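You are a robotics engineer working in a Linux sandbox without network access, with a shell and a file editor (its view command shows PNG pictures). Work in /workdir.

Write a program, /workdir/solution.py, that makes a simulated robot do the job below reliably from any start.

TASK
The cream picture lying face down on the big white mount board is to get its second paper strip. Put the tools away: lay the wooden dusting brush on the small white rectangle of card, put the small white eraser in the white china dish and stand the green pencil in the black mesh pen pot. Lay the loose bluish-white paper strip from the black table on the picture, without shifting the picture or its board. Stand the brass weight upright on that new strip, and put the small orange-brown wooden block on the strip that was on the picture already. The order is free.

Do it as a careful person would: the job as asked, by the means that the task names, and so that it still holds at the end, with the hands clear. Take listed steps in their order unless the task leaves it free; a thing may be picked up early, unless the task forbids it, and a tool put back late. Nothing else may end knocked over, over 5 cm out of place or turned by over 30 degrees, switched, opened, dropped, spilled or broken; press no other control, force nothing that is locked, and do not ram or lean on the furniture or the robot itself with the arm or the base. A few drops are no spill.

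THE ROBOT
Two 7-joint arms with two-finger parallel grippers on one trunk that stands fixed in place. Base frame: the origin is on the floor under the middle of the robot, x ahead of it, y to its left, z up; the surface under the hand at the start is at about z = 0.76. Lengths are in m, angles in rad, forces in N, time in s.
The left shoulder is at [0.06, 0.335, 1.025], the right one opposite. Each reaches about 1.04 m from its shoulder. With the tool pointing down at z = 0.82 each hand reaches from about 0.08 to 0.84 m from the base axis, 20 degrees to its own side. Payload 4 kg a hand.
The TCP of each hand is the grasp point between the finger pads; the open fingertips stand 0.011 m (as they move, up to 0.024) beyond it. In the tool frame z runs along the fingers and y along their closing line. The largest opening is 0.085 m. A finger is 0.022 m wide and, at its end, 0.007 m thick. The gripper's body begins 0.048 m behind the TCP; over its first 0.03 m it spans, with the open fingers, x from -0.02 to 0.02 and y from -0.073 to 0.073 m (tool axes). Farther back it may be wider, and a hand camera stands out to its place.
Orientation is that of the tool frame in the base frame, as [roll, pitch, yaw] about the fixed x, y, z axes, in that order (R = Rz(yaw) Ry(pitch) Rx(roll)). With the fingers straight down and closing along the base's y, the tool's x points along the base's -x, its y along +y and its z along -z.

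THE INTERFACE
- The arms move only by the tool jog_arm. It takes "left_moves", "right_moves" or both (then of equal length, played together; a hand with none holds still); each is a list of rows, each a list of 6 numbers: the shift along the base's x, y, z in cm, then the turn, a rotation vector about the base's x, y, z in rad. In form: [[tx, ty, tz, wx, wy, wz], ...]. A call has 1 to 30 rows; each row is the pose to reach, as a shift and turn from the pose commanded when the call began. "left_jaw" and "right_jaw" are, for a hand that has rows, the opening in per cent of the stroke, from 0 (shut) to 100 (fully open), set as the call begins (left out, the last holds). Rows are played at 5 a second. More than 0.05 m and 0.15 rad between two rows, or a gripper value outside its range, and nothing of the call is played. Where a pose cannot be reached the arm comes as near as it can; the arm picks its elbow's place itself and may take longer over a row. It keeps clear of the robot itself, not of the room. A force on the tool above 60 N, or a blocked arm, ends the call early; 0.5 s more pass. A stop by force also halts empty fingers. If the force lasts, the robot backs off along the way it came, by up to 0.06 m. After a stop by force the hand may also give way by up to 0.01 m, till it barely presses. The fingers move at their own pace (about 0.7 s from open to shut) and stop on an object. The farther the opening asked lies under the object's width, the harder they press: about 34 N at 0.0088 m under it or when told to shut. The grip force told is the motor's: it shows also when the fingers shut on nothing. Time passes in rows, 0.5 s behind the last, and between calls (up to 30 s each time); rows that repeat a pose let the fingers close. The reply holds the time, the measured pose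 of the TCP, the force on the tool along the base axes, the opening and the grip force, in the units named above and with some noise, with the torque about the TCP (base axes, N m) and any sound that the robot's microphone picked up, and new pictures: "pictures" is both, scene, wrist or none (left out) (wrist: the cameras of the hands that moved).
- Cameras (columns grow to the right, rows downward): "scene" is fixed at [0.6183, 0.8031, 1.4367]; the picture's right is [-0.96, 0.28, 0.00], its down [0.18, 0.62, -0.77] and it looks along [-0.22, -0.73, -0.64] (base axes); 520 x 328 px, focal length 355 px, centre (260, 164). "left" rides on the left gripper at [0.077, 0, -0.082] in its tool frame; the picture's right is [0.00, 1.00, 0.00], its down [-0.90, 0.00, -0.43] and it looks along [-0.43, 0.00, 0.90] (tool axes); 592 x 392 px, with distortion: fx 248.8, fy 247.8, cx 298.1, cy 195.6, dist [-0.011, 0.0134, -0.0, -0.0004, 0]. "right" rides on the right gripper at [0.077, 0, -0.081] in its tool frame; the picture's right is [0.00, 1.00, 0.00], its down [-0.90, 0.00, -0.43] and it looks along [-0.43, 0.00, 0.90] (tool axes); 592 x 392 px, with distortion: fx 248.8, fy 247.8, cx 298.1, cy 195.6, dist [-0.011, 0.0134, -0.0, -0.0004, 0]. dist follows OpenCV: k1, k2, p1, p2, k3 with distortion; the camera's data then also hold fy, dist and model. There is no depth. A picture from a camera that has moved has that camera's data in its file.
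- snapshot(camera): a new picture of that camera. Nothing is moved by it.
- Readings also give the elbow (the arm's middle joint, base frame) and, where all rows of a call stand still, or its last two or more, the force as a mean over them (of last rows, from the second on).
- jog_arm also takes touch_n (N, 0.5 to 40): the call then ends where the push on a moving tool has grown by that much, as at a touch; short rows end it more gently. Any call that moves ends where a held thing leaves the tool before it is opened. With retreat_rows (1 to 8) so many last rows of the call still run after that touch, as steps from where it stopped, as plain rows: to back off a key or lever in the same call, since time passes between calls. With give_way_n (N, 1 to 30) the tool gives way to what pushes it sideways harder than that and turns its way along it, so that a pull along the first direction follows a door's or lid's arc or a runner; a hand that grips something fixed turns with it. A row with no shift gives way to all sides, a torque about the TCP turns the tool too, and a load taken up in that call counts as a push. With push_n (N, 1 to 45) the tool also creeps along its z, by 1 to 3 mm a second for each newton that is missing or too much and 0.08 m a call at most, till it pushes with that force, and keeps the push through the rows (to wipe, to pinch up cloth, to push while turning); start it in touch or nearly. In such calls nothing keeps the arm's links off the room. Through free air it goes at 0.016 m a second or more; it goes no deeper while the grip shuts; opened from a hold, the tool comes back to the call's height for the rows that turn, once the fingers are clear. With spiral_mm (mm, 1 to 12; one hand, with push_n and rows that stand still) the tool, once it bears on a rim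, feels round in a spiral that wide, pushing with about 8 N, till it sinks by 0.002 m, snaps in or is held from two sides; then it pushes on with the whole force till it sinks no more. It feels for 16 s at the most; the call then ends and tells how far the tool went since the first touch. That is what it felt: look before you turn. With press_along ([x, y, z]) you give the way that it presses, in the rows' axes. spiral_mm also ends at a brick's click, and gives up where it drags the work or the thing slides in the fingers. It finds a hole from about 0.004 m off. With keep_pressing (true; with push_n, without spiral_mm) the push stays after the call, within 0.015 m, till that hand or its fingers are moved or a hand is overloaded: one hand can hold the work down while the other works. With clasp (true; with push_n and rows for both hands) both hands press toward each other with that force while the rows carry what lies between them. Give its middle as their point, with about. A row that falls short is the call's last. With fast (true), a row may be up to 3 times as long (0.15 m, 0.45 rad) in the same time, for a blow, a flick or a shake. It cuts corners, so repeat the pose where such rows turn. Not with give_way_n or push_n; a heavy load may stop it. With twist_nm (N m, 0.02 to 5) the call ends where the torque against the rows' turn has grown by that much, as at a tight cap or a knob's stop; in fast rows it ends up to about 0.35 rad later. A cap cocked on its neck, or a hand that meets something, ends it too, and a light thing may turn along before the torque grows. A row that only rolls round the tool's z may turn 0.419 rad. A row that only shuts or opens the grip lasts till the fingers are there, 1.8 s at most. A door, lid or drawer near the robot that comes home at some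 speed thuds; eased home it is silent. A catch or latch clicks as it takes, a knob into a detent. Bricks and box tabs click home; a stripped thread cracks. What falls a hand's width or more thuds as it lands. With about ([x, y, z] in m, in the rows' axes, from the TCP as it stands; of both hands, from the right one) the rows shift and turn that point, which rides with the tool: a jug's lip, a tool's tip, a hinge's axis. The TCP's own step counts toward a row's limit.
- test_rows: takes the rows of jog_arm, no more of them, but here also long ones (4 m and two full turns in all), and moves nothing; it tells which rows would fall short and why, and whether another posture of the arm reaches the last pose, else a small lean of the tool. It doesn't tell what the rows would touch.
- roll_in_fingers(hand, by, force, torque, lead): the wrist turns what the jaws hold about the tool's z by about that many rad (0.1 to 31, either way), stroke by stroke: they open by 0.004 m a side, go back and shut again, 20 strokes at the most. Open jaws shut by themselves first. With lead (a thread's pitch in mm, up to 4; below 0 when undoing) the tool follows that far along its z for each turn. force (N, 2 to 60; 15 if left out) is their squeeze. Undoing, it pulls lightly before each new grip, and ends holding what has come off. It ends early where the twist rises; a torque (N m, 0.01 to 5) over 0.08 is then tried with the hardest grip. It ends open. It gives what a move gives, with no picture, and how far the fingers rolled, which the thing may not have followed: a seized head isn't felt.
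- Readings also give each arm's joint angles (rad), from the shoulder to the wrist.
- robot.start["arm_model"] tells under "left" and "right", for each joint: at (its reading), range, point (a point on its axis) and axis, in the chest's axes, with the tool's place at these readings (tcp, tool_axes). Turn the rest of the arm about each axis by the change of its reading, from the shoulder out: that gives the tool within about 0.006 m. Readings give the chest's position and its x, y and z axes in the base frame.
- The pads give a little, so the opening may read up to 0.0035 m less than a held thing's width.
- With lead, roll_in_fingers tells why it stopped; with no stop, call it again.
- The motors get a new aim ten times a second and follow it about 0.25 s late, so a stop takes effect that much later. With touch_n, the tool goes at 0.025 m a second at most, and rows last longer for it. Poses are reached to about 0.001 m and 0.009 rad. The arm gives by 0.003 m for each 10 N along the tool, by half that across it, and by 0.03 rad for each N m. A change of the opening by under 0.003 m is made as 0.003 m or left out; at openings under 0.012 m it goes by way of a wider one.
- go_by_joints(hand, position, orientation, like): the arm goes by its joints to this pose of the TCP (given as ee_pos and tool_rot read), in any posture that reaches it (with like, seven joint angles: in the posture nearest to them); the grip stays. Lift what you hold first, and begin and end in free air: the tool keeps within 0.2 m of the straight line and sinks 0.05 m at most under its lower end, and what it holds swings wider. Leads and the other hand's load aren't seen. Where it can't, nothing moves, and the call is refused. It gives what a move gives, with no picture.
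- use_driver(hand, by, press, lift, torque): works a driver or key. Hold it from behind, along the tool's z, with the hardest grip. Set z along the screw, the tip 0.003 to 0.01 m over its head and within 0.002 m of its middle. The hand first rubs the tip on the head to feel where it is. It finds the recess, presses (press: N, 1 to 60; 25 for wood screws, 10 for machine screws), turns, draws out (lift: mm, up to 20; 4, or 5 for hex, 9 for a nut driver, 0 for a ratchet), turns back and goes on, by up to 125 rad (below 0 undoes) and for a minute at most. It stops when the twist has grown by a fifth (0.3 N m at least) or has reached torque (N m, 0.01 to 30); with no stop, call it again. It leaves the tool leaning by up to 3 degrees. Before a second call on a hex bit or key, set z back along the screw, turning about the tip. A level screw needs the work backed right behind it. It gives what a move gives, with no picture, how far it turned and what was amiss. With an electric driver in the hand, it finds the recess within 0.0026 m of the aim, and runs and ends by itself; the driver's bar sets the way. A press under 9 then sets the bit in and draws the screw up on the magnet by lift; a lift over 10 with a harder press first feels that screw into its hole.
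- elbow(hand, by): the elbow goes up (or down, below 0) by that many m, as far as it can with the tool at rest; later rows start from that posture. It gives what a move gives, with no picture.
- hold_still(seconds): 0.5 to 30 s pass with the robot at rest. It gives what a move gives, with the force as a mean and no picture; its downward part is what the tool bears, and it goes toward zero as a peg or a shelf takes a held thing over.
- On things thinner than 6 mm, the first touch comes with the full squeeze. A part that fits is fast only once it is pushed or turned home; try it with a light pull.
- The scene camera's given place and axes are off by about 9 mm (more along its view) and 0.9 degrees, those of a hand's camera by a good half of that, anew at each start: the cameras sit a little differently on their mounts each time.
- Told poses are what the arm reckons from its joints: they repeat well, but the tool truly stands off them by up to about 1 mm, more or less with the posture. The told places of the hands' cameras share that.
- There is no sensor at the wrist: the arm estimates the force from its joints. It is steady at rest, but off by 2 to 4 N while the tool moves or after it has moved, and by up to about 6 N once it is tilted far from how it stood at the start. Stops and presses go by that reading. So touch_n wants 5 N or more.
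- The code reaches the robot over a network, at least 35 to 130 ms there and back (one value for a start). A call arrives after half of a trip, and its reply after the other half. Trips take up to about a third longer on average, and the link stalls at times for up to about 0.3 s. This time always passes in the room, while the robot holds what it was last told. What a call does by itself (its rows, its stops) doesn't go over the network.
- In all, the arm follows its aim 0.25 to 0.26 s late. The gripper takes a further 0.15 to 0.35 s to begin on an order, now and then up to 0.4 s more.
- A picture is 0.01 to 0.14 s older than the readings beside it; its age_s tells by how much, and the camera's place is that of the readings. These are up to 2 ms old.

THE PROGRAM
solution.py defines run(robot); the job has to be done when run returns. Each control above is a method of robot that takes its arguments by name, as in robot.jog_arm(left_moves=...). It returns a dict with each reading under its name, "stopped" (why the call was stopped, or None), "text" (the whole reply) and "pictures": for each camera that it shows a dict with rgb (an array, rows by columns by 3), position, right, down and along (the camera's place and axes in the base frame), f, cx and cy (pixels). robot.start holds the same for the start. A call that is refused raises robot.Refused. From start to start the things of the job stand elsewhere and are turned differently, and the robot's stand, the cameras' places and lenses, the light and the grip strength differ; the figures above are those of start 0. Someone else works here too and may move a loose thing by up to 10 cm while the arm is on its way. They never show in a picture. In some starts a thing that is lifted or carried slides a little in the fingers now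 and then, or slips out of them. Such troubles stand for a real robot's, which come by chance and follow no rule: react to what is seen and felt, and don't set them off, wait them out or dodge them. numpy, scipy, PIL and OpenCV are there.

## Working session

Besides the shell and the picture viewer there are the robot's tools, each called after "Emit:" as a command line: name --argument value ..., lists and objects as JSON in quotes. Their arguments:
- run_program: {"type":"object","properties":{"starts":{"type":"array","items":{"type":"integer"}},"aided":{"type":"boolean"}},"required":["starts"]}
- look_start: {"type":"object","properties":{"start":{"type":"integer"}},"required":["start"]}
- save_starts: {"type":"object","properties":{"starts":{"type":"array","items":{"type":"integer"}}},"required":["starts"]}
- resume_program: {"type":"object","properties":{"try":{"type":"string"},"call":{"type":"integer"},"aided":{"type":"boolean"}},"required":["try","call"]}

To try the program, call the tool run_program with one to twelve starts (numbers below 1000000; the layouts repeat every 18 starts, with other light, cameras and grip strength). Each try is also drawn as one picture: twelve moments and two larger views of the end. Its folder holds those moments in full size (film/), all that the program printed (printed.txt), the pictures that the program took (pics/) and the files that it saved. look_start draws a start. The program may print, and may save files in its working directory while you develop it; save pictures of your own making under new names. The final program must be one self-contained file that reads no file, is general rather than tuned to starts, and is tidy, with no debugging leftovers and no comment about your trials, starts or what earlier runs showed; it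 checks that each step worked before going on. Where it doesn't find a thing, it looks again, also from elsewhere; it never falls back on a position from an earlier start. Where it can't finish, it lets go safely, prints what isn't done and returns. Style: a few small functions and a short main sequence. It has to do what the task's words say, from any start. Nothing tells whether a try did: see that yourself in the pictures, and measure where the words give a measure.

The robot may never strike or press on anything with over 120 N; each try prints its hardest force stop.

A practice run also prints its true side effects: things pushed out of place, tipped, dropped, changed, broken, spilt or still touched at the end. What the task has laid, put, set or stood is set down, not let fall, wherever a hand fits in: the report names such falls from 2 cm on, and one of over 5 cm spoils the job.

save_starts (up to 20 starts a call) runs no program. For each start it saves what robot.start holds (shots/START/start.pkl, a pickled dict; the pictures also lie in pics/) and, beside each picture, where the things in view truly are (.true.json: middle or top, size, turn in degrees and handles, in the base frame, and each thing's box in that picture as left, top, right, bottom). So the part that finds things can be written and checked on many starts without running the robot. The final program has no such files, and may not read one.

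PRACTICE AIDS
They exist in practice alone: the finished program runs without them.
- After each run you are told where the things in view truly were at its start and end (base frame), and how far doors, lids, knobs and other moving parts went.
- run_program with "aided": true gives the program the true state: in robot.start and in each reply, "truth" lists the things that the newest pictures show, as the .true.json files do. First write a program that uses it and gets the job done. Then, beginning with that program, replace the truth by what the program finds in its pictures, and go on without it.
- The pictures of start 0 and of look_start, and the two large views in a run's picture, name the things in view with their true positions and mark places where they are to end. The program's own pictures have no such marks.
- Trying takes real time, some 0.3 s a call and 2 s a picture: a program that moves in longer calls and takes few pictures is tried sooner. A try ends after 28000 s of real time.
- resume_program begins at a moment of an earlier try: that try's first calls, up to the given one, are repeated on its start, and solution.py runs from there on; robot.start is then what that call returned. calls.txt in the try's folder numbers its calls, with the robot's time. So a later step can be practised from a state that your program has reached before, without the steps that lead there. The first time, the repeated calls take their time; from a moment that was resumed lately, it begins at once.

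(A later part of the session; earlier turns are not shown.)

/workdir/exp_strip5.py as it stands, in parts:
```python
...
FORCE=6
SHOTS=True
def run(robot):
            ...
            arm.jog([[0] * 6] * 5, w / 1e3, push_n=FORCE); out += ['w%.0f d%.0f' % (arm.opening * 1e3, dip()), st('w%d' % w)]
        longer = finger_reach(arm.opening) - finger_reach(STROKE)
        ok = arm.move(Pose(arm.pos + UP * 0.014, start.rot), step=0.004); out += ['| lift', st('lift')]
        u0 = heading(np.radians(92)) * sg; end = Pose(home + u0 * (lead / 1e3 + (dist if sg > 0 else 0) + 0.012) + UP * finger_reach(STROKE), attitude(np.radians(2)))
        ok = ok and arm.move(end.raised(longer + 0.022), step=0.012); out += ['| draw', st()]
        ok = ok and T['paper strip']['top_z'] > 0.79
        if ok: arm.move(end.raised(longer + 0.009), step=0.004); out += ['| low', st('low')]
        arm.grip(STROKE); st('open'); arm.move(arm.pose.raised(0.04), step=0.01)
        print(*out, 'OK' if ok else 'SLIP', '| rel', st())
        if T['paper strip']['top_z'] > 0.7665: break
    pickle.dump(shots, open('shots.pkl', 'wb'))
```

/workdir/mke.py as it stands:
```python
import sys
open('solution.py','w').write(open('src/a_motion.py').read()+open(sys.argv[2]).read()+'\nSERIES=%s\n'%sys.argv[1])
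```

Emit:
run_program --starts '[4,16,52,55,45,47,48,50]' --aided true

```text
start 4: the program ran to its end; ended at 193 s after 85 calls; force stops 0; side effects: none; picture: runs/035_start4/film.png
truly, at the start (base frame, m): flat dusting brush middle [0.308, 0.27, 0.765], turned 0.0 degrees; mount board offcut middle [0.775, 0.299, 0.761], turned 149.0 degrees; eraser middle [0.328, 0.205, 0.767], turned 57.0 degrees; white china dish middle [0.4, -0.419, 0.781], turned 97.0 degrees; green pencil middle [0.572, 0.24, 0.764], turned 108.0 degrees; pen pot middle [0.711, 0.067, 0.809], turned -81.0 degrees; paper strip middle [0.33, -0.18, 0.76], its own corners [[0.302, -0.032, 0.76], [0.312, -0.329, 0.76], [0.358, -0.328, 0.761], [0.348, -0.031, 0.761]], 100% lying open; watercolour picture middle [0.375, 0.221, 0.761], its own corners [[0.287, 0.359, 0.762], [0.298, 0.076, 0.762], [0.462, 0.082, 0.762], [0.451, 0.365, 0.762]], 100% lying open; brass paper weight middle [0.432, -0.129, 0.782], turned 2.0 degrees; pine offcut middle [0.594, -0.012, 0.767], turned -87.0 degrees; picture's paper strip middle [0.432, 0.231, 0.762], its own corners [[0.403, 0.378, 0.763], [0.415, 0.081, 0.763], [0.461, 0.083, 0.762], [0.449, 0.38, 0.762]], 100% lying open; white mount board middle [0.376, 0.218, 0.761], turned -88.0 degrees; left turn button middle [0.653, -0.081, 0.792], turned to 0.0 degrees (shut 0.0, open 90.0); near turn button middle [0.541, -0.283, 0.792], turned to 0.0 degrees (shut 0.0, open 90.0); filler sheet middle [0.665, -0.271, 0.785], its own corners [[0.57, -0.116, 0.785], [0.57, -0.426, 0.785], [0.76, -0.426, 0.785], [0.76, -0.116, 0.785]], 100% lying open; white window mat middle [0.665, -0.271, 0.784], turned -90.0 degrees
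truly, at the end (base frame, m): flat dusting brush middle [0.775, 0.299, 0.766], turned -121.0 degrees; mount board offcut middle [0.775, 0.299, 0.761], turned 149.0 degrees; eraser middle [0.407, -0.419, 0.771], turned -15.0 degrees; white china dish middle [0.4, -0.419, 0.781], turned 97.0 degrees; green pencil middle [0.572, 0.24, 0.764], turned 108.0 degrees; pen pot middle [0.711, 0.067, 0.809], turned -81.0 degrees; paper strip middle [0.361, 0.219, 0.761], its own corners [[0.331, 0.366, 0.762], [0.344, 0.07, 0.763], [0.391, 0.072, 0.763], [0.377, 0.368, 0.762]], 100% lying open; watercolour picture middle [0.375, 0.221, 0.761], its own corners [[0.287, 0.359, 0.762], [0.298, 0.076, 0.762], [0.462, 0.082, 0.762], [0.451, 0.365, 0.762]], 100% lying open; brass paper weight middle [0.432, -0.129, 0.782], turned 2.0 degrees; pine offcut middle [0.594, -0.012, 0.767], turned -87.0 degrees; picture's paper strip middle [0.432, 0.231, 0.762], its own corners [[0.403, 0.378, 0.763], [0.415, 0.081, 0.763], [0.462, 0.083, 0.762], [0.449, 0.38, 0.762]], 100% lying open; fourth length of tape middle [0.399, 0.568, 0.775], its own corners [[0.406, 0.584, 0.761], [0.399, 0.552, 0.761], [0.4, 0.551, 0.79], [0.407, 0.584, 0.79]], 19% lying open; opened tape roll middle [0.421, 0.564, 0.775], turned -90.0 degrees; third length of tape middle [0.414, 0.542, 0.775], its own corners [[0.399, 0.551, 0.761], [0.43, 0.54, 0.761], [0.431, 0.541, 0.79], [0.4, 0.55, 0.79]], 18% lying open; second length of tape middle [0.442, 0.554, 0.775], its own corners [[0.431, 0.54, 0.761], [0.445, 0.573, 0.761], [0.445, 0.569, 0.79], [0.432, 0.541, 0.79]], 19% lying open; bone folder middle [0.325, -0.7, 0.763], turned 78.0 degrees
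truly, parts that move: left turn button turns from 0 (shut) to 90 (open) degrees: 0 at the start, 0 to 0 on the way, 0 at the end; near turn button turns from 0 (shut) to 90 (open) degrees: 0 at the start, 0 to 0 on the way, 0 at the end; right turn button turns from 0 (shut) to 90 (open) degrees: 0 at the start, 0 to 0 on the way, 0 at the end
193 All done.
193 END picture 0 board 0 old 1 strip top 3

start 16: the program ran to its end; ended at 182 s after 83 calls; force stops 0; side effects: none; picture: runs/035_start16/film.png
truly, at the start (base frame, m): flat dusting brush middle [0.408, 0.27, 0.765], turned 0.0 degrees; mount board offcut middle [0.892, 0.322, 0.761], turned 52.0 degrees; eraser middle [0.432, 0.107, 0.767], turned -3.0 degrees; white china dish middle [0.478, -0.421, 0.781], turned 134.0 degrees; green pencil middle [0.806, 0.2, 0.764], turned -166.0 degrees; pen pot middle [0.841, 0.081, 0.809], turned 53.0 degrees; paper strip middle [0.43, -0.18, 0.76], its own corners [[0.402, -0.032, 0.76], [0.412, -0.329, 0.76], [0.458, -0.328, 0.761], [0.448, -0.031, 0.761]], 100% lying open; watercolour picture middle [0.475, 0.22, 0.761], its own corners [[0.387, 0.359, 0.762], [0.398, 0.076, 0.763], [0.562, 0.082, 0.762], [0.551, 0.365, 0.762]], 100% lying open; brass paper weight middle [0.737, 0.113, 0.782], turned -69.0 degrees; pine offcut middle [0.674, 0.311, 0.767], turned -130.0 degrees; picture's paper strip middle [0.532, 0.23, 0.762], its own corners [[0.503, 0.378, 0.763], [0.515, 0.081, 0.763], [0.562, 0.083, 0.762], [0.549, 0.38, 0.762]], 100% lying open; white mount board middle [0.476, 0.218, 0.761], turned -88.0 degrees; third length of tape middle [0.514, 0.542, 0.775], its own corners [[0.5, 0.551, 0.761], [0.53, 0.54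, 0.761], [0.531, 0.541, 0.79], [0.5, 0.55, 0.79]], 18% lying open; second length of tape middle [0.542, 0.554, 0.775], its own corners [[0.531, 0.54, 0.761], [0.545, 0.573, 0.761], [0.546, 0.569, 0.79], [0.532, 0.541, 0.79]], 19% lying open; opened tape roll middle [0.521, 0.564, 0.775], turned -90.0 degrees; fourth length of tape middle [0.499, 0.568, 0.775], its own corners [[0.506, 0.584, 0.761], [0.499, 0.552, 0.761], [0.5, 0.551, 0.79], [0.507, 0.584, 0.79]], 19% lying open
truly, at the end (base frame, m): flat dusting brush middle [0.893, 0.322, 0.766], turned -38.0 degrees; mount board offcut middle [0.892, 0.322, 0.761], turned 52.0 degrees; eraser middle [0.482, -0.423, 0.771], turned -15.0 degrees; white china dish middle [0.478, -0.421, 0.781], turned 134.0 degrees; green pencil middle [0.806, 0.2, 0.764], turned -166.0 degrees; pen pot middle [0.841, 0.081, 0.809], turned 53.0 degrees; paper strip middle [0.457, 0.222, 0.761], its own corners [[0.429, 0.37, 0.762], [0.439, 0.073, 0.763], [0.486, 0.075, 0.763], [0.475, 0.371, 0.762]], 100% lying open; watercolour picture middle [0.475, 0.219, 0.761], its own corners [[0.387, 0.358, 0.762], [0.398, 0.075, 0.762], [0.562, 0.081, 0.762], [0.551, 0.364, 0.762]], 100% lying open; brass paper weight middle [0.737, 0.113, 0.782], turned -69.0 degrees; pine offcut middle [0.674, 0.311, 0.767], turned -130.0 degrees; picture's paper strip middle [0.532, 0.23, 0.762], its own corners [[0.503, 0.377, 0.763], [0.515, 0.08, 0.763], [0.561, 0.082, 0.762], [0.549, 0.379, 0.762]], 100% lying open; fourth length of tape middle [0.499, 0.568, 0.775], its own corners [[0.506, 0.584, 0.761], [0.499, 0.552, 0.761], [0.5, 0.551, 0.79], [0.507, 0.584, 0.79]], 19% lying open; third length of tape middle [0.514, 0.542, 0.775], its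 own corners [[0.5, 0.551, 0.761], [0.53, 0.54, 0.761], [0.531, 0.541, 0.79], [0.5, 0.55, 0.79]], 18% lying open; opened tape roll middle [0.521, 0.564, 0.775], turned -90.0 degrees; second length of tape middle [0.542, 0.554, 0.775], its own corners [[0.531, 0.54, 0.761], [0.545, 0.573, 0.761], [0.546, 0.569, 0.79], [0.532, 0.541, 0.79]], 19% lying open; bone folder middle [0.425, -0.7, 0.763], turned 78.0 degrees
truly, parts that move: near turn button turns from 0 (shut) to 90 (open) degrees: 0 at the start, 0 to 0 on the way, 0 at the end; left turn button turns from 0 (shut) to 90 (open) degrees: 0 at the start, 0 to 0 on the way, 0 at the end
182 All done.
182 END picture 1 board 0 old 1 strip top 3

start 52: the program ran to its end; ended at 177 s after 83 calls; force stops 0; side effects: none; picture: runs/035_start52/film.png
truly, at the start (base frame, m): flat dusting brush middle [0.408, 0.27, 0.765], turned 0.0 degrees; mount board offcut middle [0.892, 0.322, 0.761], turned 52.0 degrees; eraser middle [0.432, 0.107, 0.767], turned -3.0 degrees; white china dish middle [0.478, -0.421, 0.781], turned 134.0 degrees; green pencil middle [0.806, 0.2, 0.764], turned -166.0 degrees; pen pot middle [0.841, 0.081, 0.809], turned 53.0 degrees; paper strip middle [0.43, -0.18, 0.76], its own corners [[0.402, -0.032, 0.76], [0.412, -0.329, 0.76], [0.458, -0.328, 0.761], [0.448, -0.031, 0.761]], 100% lying open; watercolour picture middle [0.475, 0.221, 0.761], its own corners [[0.387, 0.359, 0.762], [0.398, 0.076, 0.763], [0.562, 0.082, 0.762], [0.551, 0.365, 0.762]], 100% lying open; brass paper weight middle [0.737, 0.113, 0.782], turned -69.0 degrees; pine offcut middle [0.674, 0.311, 0.767], turned -129.0 degrees; picture's paper strip middle [0.532,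 0.231, 0.762], its own corners [[0.503, 0.378, 0.763], [0.515, 0.081, 0.763], [0.561, 0.083, 0.762], [0.549, 0.38, 0.762]], 100% lying open; white mount board middle [0.476, 0.218, 0.761], turned -88.0 degrees
truly, at the end (base frame, m): flat dusting brush middle [0.892, 0.322, 0.766], turned -37.0 degrees; mount board offcut middle [0.892, 0.322, 0.761], turned 52.0 degrees; eraser middle [0.481, -0.421, 0.771], turned -15.0 degrees; white china dish middle [0.478, -0.421, 0.781], turned 134.0 degrees; green pencil middle [0.806, 0.2, 0.764], turned -166.0 degrees; pen pot middle [0.841, 0.081, 0.809], turned 53.0 degrees; paper strip middle [0.463, 0.223, 0.761], its own corners [[0.43, 0.37, 0.762], [0.449, 0.074, 0.763], [0.495, 0.077, 0.763], [0.477, 0.373, 0.762]], 100% lying open; watercolour picture middle [0.475, 0.221, 0.761], its own corners [[0.388, 0.359, 0.762], [0.398, 0.076, 0.762], [0.562, 0.082, 0.762], [0.551, 0.365, 0.762]], 100% lying open; brass paper weight middle [0.737, 0.113, 0.782], turned -69.0 degrees; pine offcut middle [0.674, 0.311, 0.767], turned -129.0 degrees; picture's paper strip middle [0.532, 0.231, 0.762], its own corners [[0.503, 0.378, 0.763], [0.515, 0.081, 0.763], [0.561, 0.083, 0.762], [0.549, 0.38, 0.762]], 100% lying open; fourth length of tape middle [0.499, 0.568, 0.775], its own corners [[0.506, 0.584, 0.761], [0.499, 0.552, 0.761], [0.5, 0.551, 0.79], [0.507, 0.584, 0.79]], 19% lying open; third length of tape middle [0.514, 0.542, 0.775], its own corners [[0.499, 0.551, 0.761], [0.53, 0.54, 0.761], [0.531, 0.541, 0.79], [0.5, 0.55, 0.79]], 18% lying open; opened tape roll middle [0.521, 0.564, 0.775], turned -90.0 degrees; second length of tape middle [0.542, 0.554, 0.775], its own corners [[0.531, 0.54, 0.761],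 [0.545, 0.573, 0.761], [0.545, 0.569, 0.79], [0.532, 0.541, 0.79]], 19% lying open; bone folder middle [0.425, -0.7, 0.763], turned 78.0 degrees
truly, parts that move: near turn button turns from 0 (shut) to 90 (open) degrees: 0 at the start, 0 to 0 on the way, 0 at the end; left turn button turns from 0 (shut) to 90 (open) degrees: 0 at the start, 0 to 0 on the way, 0 at the end
177 All done.
177 END picture 1 board 0 old 0 strip top 3

start 55: the program ran to its end; ended at 188 s after 87 calls; force stops 0; side effects: none; picture: runs/035_start55/film.png
truly, at the start (base frame, m): flat dusting brush middle [0.358, 0.32, 0.765], turned 0.0 degrees; mount board offcut middle [0.716, 0.282, 0.761], turned -5.0 degrees; eraser middle [0.397, 0.191, 0.767], turned -162.0 degrees; white china dish middle [0.495, -0.179, 0.781], turned -16.0 degrees; green pencil middle [0.573, 0.353, 0.764], turned -80.0 degrees; pen pot middle [0.775, 0.096, 0.809], turned 51.0 degrees; paper strip middle [0.38, -0.13, 0.76], its own corners [[0.352, 0.018, 0.76], [0.362, -0.279, 0.76], [0.408, -0.278, 0.761], [0.398, 0.019, 0.761]], 100% lying open; watercolour picture middle [0.425, 0.27, 0.761], its own corners [[0.337, 0.409, 0.762], [0.348, 0.126, 0.762], [0.512, 0.132, 0.762], [0.501, 0.415, 0.762]], 100% lying open; brass paper weight middle [0.473, -0.016, 0.782], turned 175.0 degrees; pine offcut middle [0.639, 0.03, 0.767], turned -127.0 degrees; picture's paper strip middle [0.482, 0.28, 0.762], its own corners [[0.453, 0.428, 0.763], [0.465, 0.131, 0.763], [0.512, 0.133, 0.762], [0.499, 0.43, 0.762]], 100% lying open; white mount board middle [0.426, 0.268, 0.761], turned -88.0 degrees; third length of tape middle [0.464, 0.592, 0.775], its own corners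 [[0.45, 0.601, 0.761], [0.48, 0.59, 0.761], [0.481, 0.591, 0.79], [0.45, 0.6, 0.79]], 18% lying open; aluminium ruler middle [0.622, 0.533, 0.764], turned -88.0 degrees; second length of tape middle [0.492, 0.604, 0.775], its own corners [[0.481, 0.59, 0.761], [0.495, 0.623, 0.761], [0.496, 0.619, 0.79], [0.482, 0.591, 0.79]], 19% lying open
truly, at the end (base frame, m): flat dusting brush middle [0.716, 0.281, 0.766], turned -95.0 degrees; mount board offcut middle [0.716, 0.282, 0.761], turned -5.0 degrees; eraser middle [0.496, -0.18, 0.771], turned -180.0 degrees; white china dish middle [0.495, -0.179, 0.781], turned -16.0 degrees; green pencil middle [0.573, 0.353, 0.764], turned -80.0 degrees; pen pot middle [0.775, 0.096, 0.809], turned 51.0 degrees; paper strip middle [0.413, 0.273, 0.761], its own corners [[0.383, 0.42, 0.762], [0.397, 0.123, 0.763], [0.443, 0.126, 0.763], [0.43, 0.422, 0.763]], 100% lying open; watercolour picture middle [0.425, 0.27, 0.761], its own corners [[0.337, 0.409, 0.762], [0.348, 0.126, 0.762], [0.512, 0.132, 0.762], [0.501, 0.415, 0.762]], 100% lying open; brass paper weight middle [0.473, -0.016, 0.782], turned 175.0 degrees; pine offcut middle [0.639, 0.03, 0.767], turned -127.0 degrees; picture's paper strip middle [0.482, 0.28, 0.762], its own corners [[0.453, 0.428, 0.763], [0.465, 0.131, 0.763], [0.512, 0.133, 0.762], [0.499, 0.43, 0.762]], 100% lying open; fourth length of tape middle [0.449, 0.618, 0.775], its own corners [[0.456, 0.634, 0.761], [0.449, 0.602, 0.761], [0.45, 0.601, 0.79], [0.457, 0.634, 0.79]], 19% lying open; third length of tape middle [0.464, 0.592, 0.775], its own corners [[0.45, 0.601, 0.761], [0.48, 0.59, 0.761], [0.481, 0.591, 0.79], [0.45, 0.6, 0.79]], 18% lying open; opened tape roll middle [0.471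, 0.614, 0.775], turned -90.0 degrees; second length of tape middle [0.492, 0.604, 0.775], its own corners [[0.481, 0.59, 0.761], [0.495, 0.623, 0.761], [0.496, 0.619, 0.79], [0.482, 0.591, 0.79]], 19% lying open; bone folder middle [0.375, -0.65, 0.763], turned 78.0 degrees
truly, parts that move: near turn button turns from 0 (shut) to 90 (open) degrees: 0 at the start, 0 to 0 on the way, 0 at the end; left turn button turns from 0 (shut) to 90 (open) degrees: 0 at the start, 0 to 0 on the way, 0 at the end
188 All done.
188 END picture 0 board 0 old 0 strip top 3

start 45: the program ran to its end; ended at 226 s after 106 calls; force stops 0; side effects: none; picture: runs/035_start45/film.png
truly, at the start (base frame, m): flat dusting brush middle [0.308, 0.27, 0.765], turned 0.0 degrees; mount board offcut middle [0.764, 0.229, 0.761], turned 61.0 degrees; eraser middle [0.348, 0.174, 0.767], turned 56.0 degrees; white china dish middle [0.363, -0.47, 0.781], turned 96.0 degrees; green pencil middle [0.634, 0.39, 0.764], turned -5.0 degrees; pen pot middle [0.723, 0.018, 0.809], turned 134.0 degrees; paper strip middle [0.33, -0.18, 0.76], its own corners [[0.302, -0.032, 0.76], [0.312, -0.329, 0.76], [0.358, -0.328, 0.761], [0.348, -0.031, 0.761]], 100% lying open; watercolour picture middle [0.375, 0.22, 0.761], its own corners [[0.287, 0.359, 0.762], [0.298, 0.076, 0.762], [0.462, 0.082, 0.762], [0.451, 0.365, 0.762]], 100% lying open; brass paper weight middle [0.609, 0.096, 0.782], turned 39.0 degrees; pine offcut middle [0.4, -0.02, 0.767], turned -94.0 degrees; picture's paper strip middle [0.432, 0.23, 0.762], its own corners [[0.403, 0.378, 0.763], [0.415, 0.081, 0.763], [0.462, 0.083, 0.762], [0.449, 0.38, 0.762]], 100% lying open; white mount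 board middle [0.376, 0.218, 0.761], turned -88.0 degrees; near turn button middle [0.54, -0.283, 0.792], turned to 0.0 degrees (shut 0.0, open 90.0); left turn button middle [0.653, -0.081, 0.792], turned to 0.0 degrees (shut 0.0, open 90.0); filler sheet middle [0.665, -0.271, 0.785], its own corners [[0.57, -0.116, 0.785], [0.57, -0.426, 0.785], [0.76, -0.426, 0.785], [0.76, -0.116, 0.785]], 100% lying open; white window mat middle [0.665, -0.271, 0.784], turned -90.0 degrees
truly, at the end (base frame, m): flat dusting brush middle [0.763, 0.228, 0.766], turned -28.0 degrees; mount board offcut middle [0.764, 0.229, 0.761], turned 61.0 degrees; eraser middle [0.368, -0.473, 0.771], turned -30.0 degrees; white china dish middle [0.363, -0.47, 0.781], turned 96.0 degrees; green pencil middle [0.634, 0.39, 0.764], turned -5.0 degrees; pen pot middle [0.723, 0.018, 0.809], turned 134.0 degrees; paper strip middle [0.358, 0.217, 0.762], its own corners [[0.33, 0.364, 0.762], [0.339, 0.068, 0.763], [0.386, 0.069, 0.763], [0.377, 0.365, 0.762]], 100% lying open; watercolour picture middle [0.375, 0.22, 0.761], its own corners [[0.287, 0.359, 0.762], [0.298, 0.076, 0.762], [0.462, 0.082, 0.762], [0.451, 0.365, 0.762]], 100% lying open; brass paper weight middle [0.609, 0.096, 0.782], turned 39.0 degrees; pine offcut middle [0.4, -0.02, 0.767], turned -94.0 degrees; picture's paper strip middle [0.432, 0.23, 0.762], its own corners [[0.403, 0.378, 0.763], [0.415, 0.081, 0.763], [0.462, 0.083, 0.762], [0.449, 0.38, 0.762]], 100% lying open; fourth length of tape middle [0.399, 0.568, 0.775], its own corners [[0.406, 0.584, 0.761], [0.399, 0.552, 0.761], [0.4, 0.551, 0.79], [0.407, 0.584, 0.79]], 19% lying open; opened tape roll middle [0.421, 0.564, 0.775], turned -90.0 degrees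; third length of tape middle [0.414, 0.542, 0.775], its own corners [[0.4, 0.551, 0.761], [0.43, 0.54, 0.761], [0.431, 0.541, 0.79], [0.4, 0.55, 0.79]], 18% lying open; second length of tape middle [0.442, 0.554, 0.775], its own corners [[0.431, 0.54, 0.761], [0.445, 0.573, 0.761], [0.446, 0.569, 0.79], [0.432, 0.541, 0.79]], 19% lying open; bone folder middle [0.325, -0.7, 0.763], turned 78.0 degrees
truly, parts that move: near turn button turns from 0 (shut) to 90 (open) degrees: 0 at the start, 0 to 0 on the way, 0 at the end; left turn button turns from 0 (shut) to 90 (open) degrees: 0 at the start, 0 to 0 on the way, 0 at the end; right turn button turns from 0 (shut) to 90 (open) degrees: 0 at the start, 0 to 0 on the way, 0 at the end
225 All done.
225 END picture 0 board 0 old 0 strip top 9

start 47: the program ran to its end; ended at 178 s after 83 calls; force stops 0; side effects: none; picture: runs/035_start47/film.png
truly, at the start (base frame, m): flat dusting brush middle [0.408, 0.22, 0.765], turned 0.0 degrees; mount board offcut middle [0.874, 0.273, 0.761], turned -30.0 degrees; eraser middle [0.462, 0.141, 0.767], turned -106.0 degrees; white china dish middle [0.54, -0.24, 0.781], turned 104.0 degrees; green pencil middle [0.688, 0.231, 0.764], turned 1.0 degrees; pen pot middle [0.813, 0.035, 0.809], turned 114.0 degrees; paper strip middle [0.43, -0.23, 0.76], its own corners [[0.402, -0.082, 0.76], [0.412, -0.379, 0.76], [0.458, -0.378, 0.761], [0.448, -0.081, 0.761]], 100% lying open; watercolour picture middle [0.475, 0.17, 0.761], its own corners [[0.387, 0.309, 0.762], [0.398, 0.026, 0.762], [0.562, 0.032, 0.762], [0.551, 0.315, 0.762]], 100% lying open; brass paper weight middle [0.684, 0.127, 0.782], turned 33.0 degrees; pine offcut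 middle [0.665, -0.003, 0.767], turned -140.0 degrees; picture's paper strip middle [0.532, 0.18, 0.762], its own corners [[0.503, 0.328, 0.763], [0.515, 0.031, 0.763], [0.561, 0.033, 0.762], [0.549, 0.33, 0.762]], 100% lying open; white mount board middle [0.476, 0.168, 0.761], turned -88.0 degrees; third length of tape middle [0.514, 0.492, 0.775], its own corners [[0.5, 0.501, 0.761], [0.53, 0.49, 0.761], [0.531, 0.491, 0.79], [0.5, 0.5, 0.79]], 18% lying open; fourth length of tape middle [0.499, 0.518, 0.775], its own corners [[0.506, 0.534, 0.761], [0.499, 0.502, 0.761], [0.5, 0.501, 0.79], [0.507, 0.534, 0.79]], 19% lying open; second length of tape middle [0.542, 0.504, 0.775], its own corners [[0.531, 0.49, 0.761], [0.545, 0.523, 0.761], [0.546, 0.519, 0.79], [0.532, 0.491, 0.79]], 19% lying open; opened tape roll middle [0.521, 0.514, 0.775], turned -90.0 degrees
truly, at the end (base frame, m): flat dusting brush middle [0.875, 0.273, 0.766], turned 60.0 degrees; mount board offcut middle [0.874, 0.273, 0.761], turned -30.0 degrees; eraser middle [0.541, -0.24, 0.771], turned 180.0 degrees; white china dish middle [0.54, -0.24, 0.781], turned 104.0 degrees; green pencil middle [0.688, 0.231, 0.764], turned 1.0 degrees; pen pot middle [0.813, 0.035, 0.809], turned 114.0 degrees; paper strip middle [0.46, 0.175, 0.761], its own corners [[0.429, 0.322, 0.762], [0.444, 0.025, 0.762], [0.491, 0.027, 0.763], [0.476, 0.324, 0.763]], 100% lying open; watercolour picture middle [0.475, 0.17, 0.761], its own corners [[0.387, 0.309, 0.762], [0.398, 0.026, 0.762], [0.562, 0.032, 0.762], [0.551, 0.315, 0.762]], 100% lying open; brass paper weight middle [0.684, 0.127, 0.782], turned 33.0 degrees; pine offcut middle [0.665, -0.003, 0.767], turned -140.0 degrees; picture's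 paper strip middle [0.532, 0.18, 0.762], its own corners [[0.503, 0.328, 0.763], [0.515, 0.031, 0.763], [0.562, 0.033, 0.762], [0.549, 0.33, 0.762]], 100% lying open; fourth length of tape middle [0.499, 0.518, 0.775], its own corners [[0.506, 0.534, 0.761], [0.499, 0.502, 0.761], [0.5, 0.501, 0.79], [0.507, 0.534, 0.79]], 19% lying open; opened tape roll middle [0.521, 0.514, 0.775], turned -90.0 degrees; third length of tape middle [0.514, 0.492, 0.775], its own corners [[0.5, 0.501, 0.761], [0.53, 0.49, 0.761], [0.531, 0.491, 0.79], [0.5, 0.5, 0.79]], 18% lying open; second length of tape middle [0.542, 0.504, 0.775], its own corners [[0.531, 0.49, 0.761], [0.545, 0.523, 0.761], [0.546, 0.519, 0.79], [0.532, 0.491, 0.79]], 19% lying open; bone folder middle [0.425, -0.75, 0.763], turned 78.0 degrees
truly, parts that move: near turn button turns from 0 (shut) to 90 (open) degrees: 0 at the start, 0 to 0 on the way, 0 at the end; left turn button turns from 0 (shut) to 90 (open) degrees: 0 at the start, 0 to 0 on the way, 0 at the end
178 All done.
178 END picture 0 board 0 old 1 strip top 3

start 48: the program ran to its end; ended at 178 s after 84 calls; force stops 0; side effects: none; picture: runs/035_start48/film.png
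truly, at the start (base frame, m): flat dusting brush middle [0.308, 0.32, 0.765], turned 0.0 degrees; mount board offcut middle [0.655, 0.326, 0.761], turned 99.0 degrees; eraser middle [0.345, 0.238, 0.767], turned -109.0 degrees; white china dish middle [0.443, -0.252, 0.781], turned 3.0 degrees; green pencil middle [0.688, 0.452, 0.764], turned -159.0 degrees; pen pot middle [0.78, 0.081, 0.809], turned 88.0 degrees; paper strip middle [0.33, -0.13, 0.76], its own corners [[0.302, 0.018, 0.76], [0.312, -0.279, 0.76], [0.358, -0.278, 0.761], [0.348, 0.019, 0.761]], 100% lying open; watercolour picture middle [0.375, 0.27, 0.761], its own corners [[0.287, 0.409, 0.762], [0.298, 0.126, 0.762], [0.462, 0.132, 0.762], [0.451, 0.415, 0.762]], 100% lying open; brass paper weight middle [0.412, 0.046, 0.782], turned -167.0 degrees; pine offcut middle [0.616, 0.186, 0.767], turned 87.0 degrees; picture's paper strip middle [0.432, 0.28, 0.762], its own corners [[0.403, 0.428, 0.763], [0.415, 0.131, 0.763], [0.462, 0.133, 0.762], [0.449, 0.43, 0.762]], 100% lying open; white mount board middle [0.376, 0.268, 0.761], turned -88.0 degrees; third length of tape middle [0.414, 0.592, 0.775], its own corners [[0.4, 0.601, 0.761], [0.43, 0.59, 0.761], [0.431, 0.591, 0.79], [0.4, 0.6, 0.79]], 18% lying open; near turn button middle [0.541, -0.233, 0.792], turned to 0.0 degrees (shut 0.0, open 90.0); second length of tape middle [0.442, 0.604, 0.775], its own corners [[0.431, 0.59, 0.761], [0.445, 0.623, 0.761], [0.446, 0.619, 0.79], [0.432, 0.591, 0.79]], 19% lying open; opened tape roll middle [0.421, 0.614, 0.775], turned -90.0 degrees
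truly, at the end (base frame, m): flat dusting brush middle [0.656, 0.327, 0.766], turned 8.0 degrees; mount board offcut middle [0.655, 0.326, 0.761], turned 99.0 degrees; eraser middle [0.441, -0.251, 0.771], turned -180.0 degrees; white china dish middle [0.443, -0.252, 0.781], turned 3.0 degrees; green pencil middle [0.688, 0.452, 0.764], turned -159.0 degrees; pen pot middle [0.78, 0.081, 0.809], turned 88.0 degrees; paper strip middle [0.361, 0.273, 0.761], its own corners [[0.33, 0.42, 0.762], [0.347, 0.123, 0.763], [0.393, 0.126, 0.763], [0.376, 0.422, 0.763]], 100% lying open; watercolour picture middle [0.375, 0.27, 0.761], its own corners [[0.287, 0.409, 0.762], [0.298, 0.126, 0.762], [0.462, 0.132, 0.762], [0.451, 0.415, 0.762]], 100% lying open; brass paper weight middle [0.412, 0.046, 0.782], turned -167.0 degrees; pine offcut middle [0.616, 0.186, 0.767], turned 87.0 degrees; picture's paper strip middle [0.432, 0.28, 0.762], its own corners [[0.403, 0.428, 0.763], [0.415, 0.131, 0.763], [0.462, 0.133, 0.762], [0.449, 0.43, 0.762]], 100% lying open; third length of tape middle [0.414, 0.592, 0.775], its own corners [[0.4, 0.601, 0.761], [0.43, 0.59, 0.761], [0.431, 0.591, 0.79], [0.4, 0.6, 0.79]], 18% lying open; opened tape roll middle [0.421, 0.614, 0.775], turned -90.0 degrees; second length of tape middle [0.442, 0.604, 0.775], its own corners [[0.431, 0.59, 0.761], [0.445, 0.623, 0.761], [0.446, 0.619, 0.79], [0.432, 0.591, 0.79]], 19% lying open; bone folder middle [0.325, -0.65, 0.763], turned 78.0 degrees; aluminium ruler middle [0.572, 0.533, 0.764], turned -88.0 degrees
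truly, parts that move: near turn button turns from 0 (shut) to 90 (open) degrees: 0 at the start, 0 to 0 on the way, 0 at the end; right turn button turns from 0 (shut) to 90 (open) degrees: 0 at the start, 0 to 0 on the way, 0 at the end; left turn button turns from 0 (shut) to 90 (open) degrees: 0 at the start, 0 to 0 on the way, 0 at the end
178 All done.
178 END picture 0 board 0 old 0 strip top 3

start 50: the program ran to its end; ended at 230 s after 104 calls; force stops 0; side effects: none; picture: runs/035_start50/film.png
truly, at the start (base frame, m): flat dusting brush middle [0.358, 0.42, 0.765], turned 0.0 degrees; mount board offcut middle [0.828, 0.417, 0.761], turned -155.0 degrees; eraser middle [0.387, 0.277, 0.767], turned -68.0 degrees; white china dish middle [0.481, -0.173, 0.781], turned -91.0 degrees; green pencil middle [0.598, 0.495, 0.764], turned -112.0 degrees; pen pot middle [0.827, 0.241, 0.809], turned -170.0 degrees; paper strip middle [0.38, -0.03, 0.76], its own corners [[0.352, 0.118, 0.76], [0.362, -0.179, 0.76], [0.408, -0.178, 0.761], [0.398, 0.119, 0.761]], 100% lying open; watercolour picture middle [0.425, 0.37, 0.761], its own corners [[0.337, 0.509, 0.762], [0.348, 0.226, 0.762], [0.512, 0.232, 0.762], [0.501, 0.515, 0.762]], 100% lying open; brass paper weight middle [0.521, 0.111, 0.782], turned 84.0 degrees; pine offcut middle [0.667, 0.333, 0.767], turned 103.0 degrees; picture's paper strip middle [0.482, 0.38, 0.762], its own corners [[0.453, 0.528, 0.763], [0.465, 0.231, 0.763], [0.512, 0.233, 0.762], [0.499, 0.53, 0.762]], 100% lying open; near turn button middle [0.591, -0.133, 0.792], turned to 0.0 degrees (shut 0.0, open 90.0); white mount board middle [0.426, 0.368, 0.761], turned -88.0 degrees; left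 turn button middle [0.703, 0.069, 0.792], turned to 0.0 degrees (shut 0.0, open 90.0); third length of tape middle [0.464, 0.692, 0.775], its own corners [[0.45, 0.701, 0.761], [0.481, 0.69, 0.761], [0.481, 0.691, 0.79], [0.45, 0.7, 0.79]], 18% lying open
truly, at the end (base frame, m): flat dusting brush middle [0.828, 0.417, 0.766], turned -64.0 degrees; mount board offcut middle [0.828, 0.417, 0.761], turned -155.0 degrees; eraser middle [0.482, -0.174, 0.771], turned -45.0 degrees; white china dish middle [0.481, -0.173, 0.781], turned -91.0 degrees; green pencil middle [0.598, 0.495, 0.764], turned -112.0 degrees; pen pot middle [0.827, 0.241, 0.809], turned -170.0 degrees; paper strip middle [0.41, 0.371, 0.762], its own corners [[0.381, 0.518, 0.762], [0.393, 0.222, 0.763], [0.44, 0.224, 0.763], [0.427, 0.519, 0.762]], 100% lying open; watercolour picture middle [0.425, 0.37, 0.761], its own corners [[0.337, 0.509, 0.762], [0.348, 0.226, 0.762], [0.512, 0.232, 0.762], [0.501, 0.515, 0.762]], 100% lying open; brass paper weight middle [0.521, 0.111, 0.782], turned 84.0 degrees; pine offcut middle [0.667, 0.333, 0.767], turned 103.0 degrees; picture's paper strip middle [0.482, 0.38, 0.762], its own corners [[0.453, 0.528, 0.763], [0.465, 0.231, 0.763], [0.512, 0.233, 0.762], [0.499, 0.53, 0.762]], 100% lying open; bone folder middle [0.375, -0.55, 0.763], turned 78.0 degrees; third length of tape middle [0.464, 0.692, 0.775], its own corners [[0.45, 0.701, 0.761], [0.481, 0.69, 0.761], [0.481, 0.691, 0.79], [0.45, 0.7, 0.79]], 18% lying open; opened tape roll middle [0.471, 0.714, 0.775], turned -90.0 degrees; white mount board middle [0.426, 0.368, 0.761], turned -88.0 degrees; aluminium ruler middle [0.622, 0.633, 0.764], turned -88.0 degrees
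truly, parts that move: near turn button turns from 0 (shut) to 90 (open) degrees: 0 at the start, 0 to 0 on the way, 0 at the end; left turn button turns from 0 (shut) to 90 (open) degrees: 0 at the start, 0 to 0 on the way, 0 at the end; right turn button turns from 0 (shut) to 90 (open) degrees: 0 at the start, 0 to 0 on the way, 0 at the end
230 All done.
230 END picture 0 board 0 old 0 strip top 8
```

```bash
cd /workdir; for s in 45 50; do echo == $s; awk '/push_n/{f=1} f' runs/035_start$s/log.txt | grep -v "go_by" | sed 's/ q \[[^]]*\]//; s/yaw None None tilt None//; s/truth paper strip/T/' | cut -c1-150 | head -48; done
```

```text
== 45
 140.3 #62 jog_arm l 2 {'push_n': 8} [0.3273, -0.0726, 0.771] w0.0858 F [-1, 3, 7] 
 142.5 #63 jog_arm l 6 {'push_n': 8, 'left_jaw': 76.5} [0.3283, -0.0721, 0.7777] w0.0665 F [1, 5, 8] 
 142.5 #63    T [0.33, -0.18, 0.76] -> [0.331, -0.173, 0.764]  0.783
 143.8 #64 jog_arm l 3 {'push_n': 6} [0.3283, -0.0716, 0.7786] w0.0661 F [1, 4, 7] 
 146.3 #65 jog_arm l 5 {'push_n': 6, 'left_jaw': 68.2} [0.3273, -0.0715, 0.7804] w0.0584 F [1, 3, 4] 
 146.3 #65    T [0.331, -0.173, 0.764] -> [0.33, -0.176, 0.764]  0.784
 147.5 #66 jog_arm l 3 {'push_n': 6} [0.3272, -0.0709, 0.782] w0.0588 F [-1, 5, 7] 
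 149.5 #67 jog_arm l 5 {'push_n': 6, 'left_jaw': 61.2} [0.3275, -0.0701, 0.7831] w0.0514 F [0, 5, 6] 
 151.0 #68 jog_arm l 4 {} [0.3274, -0.0718, 0.7953] w0.0508 F [0, 1, -1] stopped in row 4 (left hand): the held thing left the tool; the commanded pos
 151.0 #68    T [0.33, -0.176, 0.764] -> [0.33, -0.178, 0.761]  0.768
 152.4 #69 jog_arm l 1 {'left_jaw': 100.0} [0.3275, -0.072, 0.7955] w0.0847 F [1, 2, -1] 
 154.1 #70 jog_arm l 5 {} [0.3273, -0.0716, 0.8353] w0.0847 F [1, 2, 1] 
 155.4 #71 jog_arm l 3 {} [0.3276, -0.0718, 0.9431] w0.0847 F [1, 1, -1] 
 164.0 #74   locate loose strip moved 0.0051 score 0.79 [0.3278, -0.178] yaw 92 err -2.2 -0.0
 164.0 #74   locate board None [0.3754, 0.2174] yaw 93 err -0.6 -0.6
 172.8 #77   locate loose strip moved 0.0033 score 0.86 [0.3308, -0.1788] yaw 93 err 0.8 -0.8
 174.9 #78 jog_arm l 6 {'left_jaw': 100.0} [0.3262, -0.0699, 0.8312] w0.0847 F [-1, 3, -1] 
 174.9 #79   locate loose strip moved 0.0008 score 0.47 [0.3308, -0.1792] yaw 93 err 0.8 -1.2
 176.0 #80 jog_arm l 1 {'left_jaw': 100.0} [0.3256, -0.0711, 0.8216] w0.0847 F [0, 2, -1] 
 178.4 #81 jog_arm l 9 {'touch_n': 8} [0.326, -0.071, 0.7792] w0.0847 F [1, 1, 0] 
 180.5 #82 jog_arm l 8 {'touch_n': 5} [0.3259, -0.0714, 0.7712] w0.0851 F [3, 1, 1] stopped in row 7 (left hand): the force on the tool changed by as 
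 181.5 #83 jog_arm l 2 {'push_n': 8} [0.326, -0.0716, 0.771] w0.0858 F [2, 3, 8] 
 183.9 #84 jog_arm l 6 {'push_n': 8, 'left_jaw': 76.5} [0.3264, -0.0722, 0.7776] w0.0665 F [0, 3, 8] 
 183.9 #84    T [0.33, -0.178, 0.761] -> [0.33, -0.172, 0.764]  0.784
 185.1 #85 jog_arm l 3 {'push_n': 6} [0.3264, -0.0707, 0.7787] w0.0661 F [0, 2, 6] 
 187.1 #86 jog_arm l 5 {'push_n': 6, 'left_jaw': 68.2} [0.3263, -0.0685, 0.7803] w0.0570 F [0, 6, 5] 
 187.1 #86    T [0.33, -0.172, 0.764] -> [0.33, -0.168, 0.765]  0.788
 188.4 #87 jog_arm l 3 {'push_n': 6} [0.3262, -0.0673, 0.782] w0.0577 F [-1, 6, 6] 
 190.2 #88 jog_arm l 5 {'push_n': 6, 'left_jaw': 59.8} [0.3261, -0.0682, 0.7832] w0.0504 F [0, 6, 5] 
 190.2 #88    T [0.33, -0.168, 0.765] -> [0.33, -0.165, 0.765]  0.792
 191.6 #89 jog_arm l 4 {} [0.3255, -0.0701, 0.7951] w0.0497 F [0, 1, 0] 
 191.6 #89    T [0.33, -0.165, 0.765] -> [0.33, -0.164, 0.769]  0.805
 198.2 #90 jog_arm l 30 {} [0.3518, 0.2779, 0.8015] w0.0497 F [0, 3, -2] 
 198.2 #90    T [0.33, -0.164, 0.769] -> [0.351, 0.185, 0.772]  0.811
 199.7 #91 jog_arm l 4 {} [0.3557, 0.3258, 0.8035] w0.0497 F [1, 1, -2] 
 199.7 #91    T [0.351, 0.185, 0.772] -> [0.359, 0.234, 0.773]  0.813
 201.1 #92 jog_arm l 4 {} [0.3556, 0.3248, 0.7906] w0.0497 F [-1, 2, 2] 
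 201.1 #92    T [0.359, 0.234, 0.773] -> [0.359, 0.23, 0.768]  0.799
 202.5 #93 jog_arm l 1 {'left_jaw': 100.0} [0.3554, 0.3249, 0.7905] w0.0851 F [-1, 2, 2] 
 202.5 #93    T [0.359, 0.23, 0.768] -> [0.358, 0.217, 0.762]  0.769
 204.2 #94 jog_arm l 5 {} [0.3557, 0.3244, 0.8305] w0.0851 F [1, 4, 0] 
 205.4 #95 jog_arm l 3 {} [0.3595, 0.3242, 0.9419] w0.0851 F [0, 2, -1] 
 207.5 #97   locate loose strip None [0.3278, -0.178] yaw 92 err -30.2 -395.0
 207.5 #97   locate second strip moved 0.0041 score 0.73 [0.358, 0.2155] yaw 92 err 0.0 -1.5
 207.5 #97   locate board moved 0.0017 score 0.65 [0.3762, 0.2178] yaw 93 err 0.2 -0.2
 211.3 #99   locate brush moved 0.0001 score 0.82 [0.7635, 0.2276] yaw -27 err 0.5 -0.4
 211.3 #99   locate card moved 0.0003 score 0.73 [0.7628, 0.2291] yaw 152 err -1.2 0.1
 216.2 #102   locate eraser in the dish moved 0.0040 score 0.64 [0.3677, -0.4714] yaw -28 err -0.3 1.6
== 50
 144.6 #60 jog_arm l 2 {'push_n': 8} [0.3775, 0.078, 0.7708] w0.0857 F [-1, 2, 12] 
 147.0 #61 jog_arm l 6 {'push_n': 8, 'left_jaw': 76.5} [0.3785, 0.0766, 0.7774] w0.0668 F [1, -1, 8] 
 147.0 #61    T [0.38, -0.03, 0.76] -> [0.38, -0.025, 0.764]  0.782
 148.2 #62 jog_arm l 3 {'push_n': 6} [0.3785, 0.0782, 0.778] w0.0664 F [2, 1, 7] 
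 150.7 #63 jog_arm l 5 {'push_n': 6, 'left_jaw': 68.2} [0.3774, 0.0789, 0.7808] w0.0584 F [1, 0, 4] 
 150.7 #63    T [0.38, -0.025, 0.764] -> [0.378, -0.025, 0.764]  0.784
 151.9 #64 jog_arm l 3 {'push_n': 6} [0.3777, 0.0789, 0.7822] w0.0588 F [0, 2, 6] 
 151.9 #64    T [0.378, -0.025, 0.764] -> [0.377, -0.028, 0.764]  0.784
 153.9 #65 jog_arm l 5 {'push_n': 6, 'left_jaw': 61.2} [0.3778, 0.0792, 0.7833] w0.0512 F [0, 2, 6] 
 155.4 #66 jog_arm l 4 {} [0.378, 0.0779, 0.7956] w0.0508 F [1, 0, 0] stopped in row 4 (left hand): the held thing left the tool; the commanded pose i
 155.4 #66    T [0.377, -0.028, 0.764] -> [0.377, -0.039, 0.761]  0.766
 156.8 #67 jog_arm l 1 {'left_jaw': 100.0} [0.378, 0.0778, 0.7955] w0.0853 F [1, -1, 0] 
 158.4 #68 jog_arm l 5 {} [0.378, 0.0777, 0.8356] w0.0853 F [0, 0, -1] 
 159.6 #69 jog_arm l 3 {} [0.3773, 0.0778, 0.9435] w0.0853 F [1, 0, 0] 
 167.9 #72   locate loose strip moved 0.0137 score 0.77 [0.3783, -0.0397] yaw 91 err 1.3 -0.7
 167.9 #72   locate board None [0.4264, 0.3677] yaw 92 err 0.4 -0.3
 176.5 #75   locate loose strip moved 0.0015 score 0.86 [0.3781, -0.0395] yaw 92 err 1.1 -0.5
 178.7 #76 jog_arm l 6 {'left_jaw': 100.0} [0.3757, 0.0692, 0.8317] w0.0853 F [2, 1, 1] 
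 178.7 #77   locate loose strip moved 0.0008 score 0.53 [0.3777, -0.0393] yaw 91 err 0.7 -0.3
 179.8 #78 jog_arm l 1 {'left_jaw': 100.0} [0.3749, 0.0693, 0.8218] w0.0853 F [1, -1, 1] 
 182.2 #79 jog_arm l 9 {'touch_n': 8} [0.3749, 0.0687, 0.7791] w0.0853 F [2, 0, 0] 
 184.0 #80 jog_arm l 8 {'touch_n': 5} [0.3751, 0.0687, 0.7711] w0.0853 F [1, 0, 1] stopped in row 6 (left hand): the force on the tool changed by as m
 185.0 #81 jog_arm l 2 {'push_n': 8} [0.3751, 0.0687, 0.7709] w0.0857 F [0, 1, 10] 
 187.2 #82 jog_arm l 6 {'push_n': 8, 'left_jaw': 76.5} [0.3762, 0.0673, 0.7775] w0.0664 F [1, 1, 7] 
 187.2 #82    T [0.377, -0.039, 0.761] -> [0.378, -0.033, 0.764]  0.784
 188.4 #83 jog_arm l 3 {'push_n': 6} [0.3764, 0.0685, 0.7785] w0.0659 F [1, 0, 7] 
 190.4 #84 jog_arm l 5 {'push_n': 6, 'left_jaw': 68.2} [0.3753, 0.0687, 0.7802] w0.0584 F [2, 0, 7] 
 190.4 #84    T [0.378, -0.033, 0.764] -> [0.378, -0.031, 0.765]  0.788
 191.6 #85 jog_arm l 3 {'push_n': 6} [0.3751, 0.0689, 0.782] w0.0584 F [1, 1, 8] 
 193.6 #86 jog_arm l 5 {'push_n': 6, 'left_jaw': 59.8} [0.375, 0.0712, 0.7831] w0.0496 F [2, 3, 6] 
 193.6 #86    T [0.378, -0.031, 0.765] -> [0.377, -0.025, 0.765]  0.792
 195.1 #87 jog_arm l 4 {} [0.375, 0.0692, 0.7953] w0.0483 F [1, 2, -1] 
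 195.1 #87    T [0.377, -0.025, 0.765] -> [0.378, -0.024, 0.769]  0.804
 201.7 #88 jog_arm l 30 {} [0.4014, 0.4272, 0.8025] w0.0483 F [1, -1, 0] 
 201.7 #88    T [0.378, -0.024, 0.769] -> [0.406, 0.335, 0.773]  0.811
 203.1 #89 jog_arm l 4 {} [0.4057, 0.475, 0.8026] w0.0483 F [1, -1, 0] 
 203.1 #89    T [0.406, 0.335, 0.773] -> [0.411, 0.383, 0.772]  0.812
 204.5 #90 jog_arm l 4 {} [0.4056, 0.476, 0.7906] w0.0483 F [0, 0, 0] 
 204.5 #90    T [0.411, 0.383, 0.772] -> [0.411, 0.382, 0.768]  0.8
 205.9 #91 jog_arm l 1 {'left_jaw': 100.0} [0.4058, 0.4758, 0.7905] w0.0853 F [0, 1, 0] 
 205.9 #91    T [0.411, 0.382, 0.768] -> [0.41, 0.371, 0.762]  0.768
 207.5 #92 jog_arm l 5 {} [0.4059, 0.4754, 0.8306] w0.0853 F [0, -1, -1] 
 208.7 #93 jog_arm l 3 {} [0.4056, 0.4757, 0.9423] w0.0853 F [0, 0, 0] 
 210.6 #95   locate loose strip None [0.3783, -0.0397] yaw 91 err -31.7 -410.7
 210.6 #95   locate second strip moved 0.0031 score 0.69 [0.4102, 0.3697] yaw 93 err 0.2 -1.3
 210.6 #95   locate board moved 0.0034 score 0.87 [0.4264, 0.3678] yaw 93 err 0.4 -0.2
 215.2 #97   locate brush moved 0.0009 score 0.78 [0.8282, 0.4174] yaw -63 err 0.2 0.4
 215.2 #97   locate card moved 0.0009 score 0.80 [0.828, 0.4174] yaw 115 err -0.0 0.4
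```

```bash
cd /workdir; sed -i 's/^SHOTS=True/SHOTS=False/; s/^FORCE=6/FORCE=7/' exp_strip5.py; sed -i "s/        print(\*out, 'OK' if ok else 'SLIP', '| rel', st())/        print(' '.join(out[:1]).split()[0], *[o for o in out[1:] if not o.startswith('|')][:6], 'OK' if ok else 'SLIP', 'rel', st())/" exp_strip5.py; python3 mke.py "[(108.5,63,((32,57),(52,52.5)),0.03)]*10" exp_strip5.py; tail -8 solution.py
```

```text
        ok = ok and T['paper strip']['top_z'] > 0.79
        if ok: arm.move(end.raised(longer + 0.009), step=0.004); out += ['| low', st('low')]
        arm.grip(STROKE); st('open'); arm.move(arm.pose.raised(0.04), step=0.01)
        print(' '.join(out[:1]).split()[0], *[o for o in out[1:] if not o.startswith('|')][:6], 'OK' if ok else 'SLIP', 'rel', st())
        if T['paper strip']['top_z'] > 0.7665: break
    pickle.dump(shots, open('shots.pkl', 'wb'))

SERIES=[(108.5,63,((32,57),(52,52.5)),0.03)]*10
```

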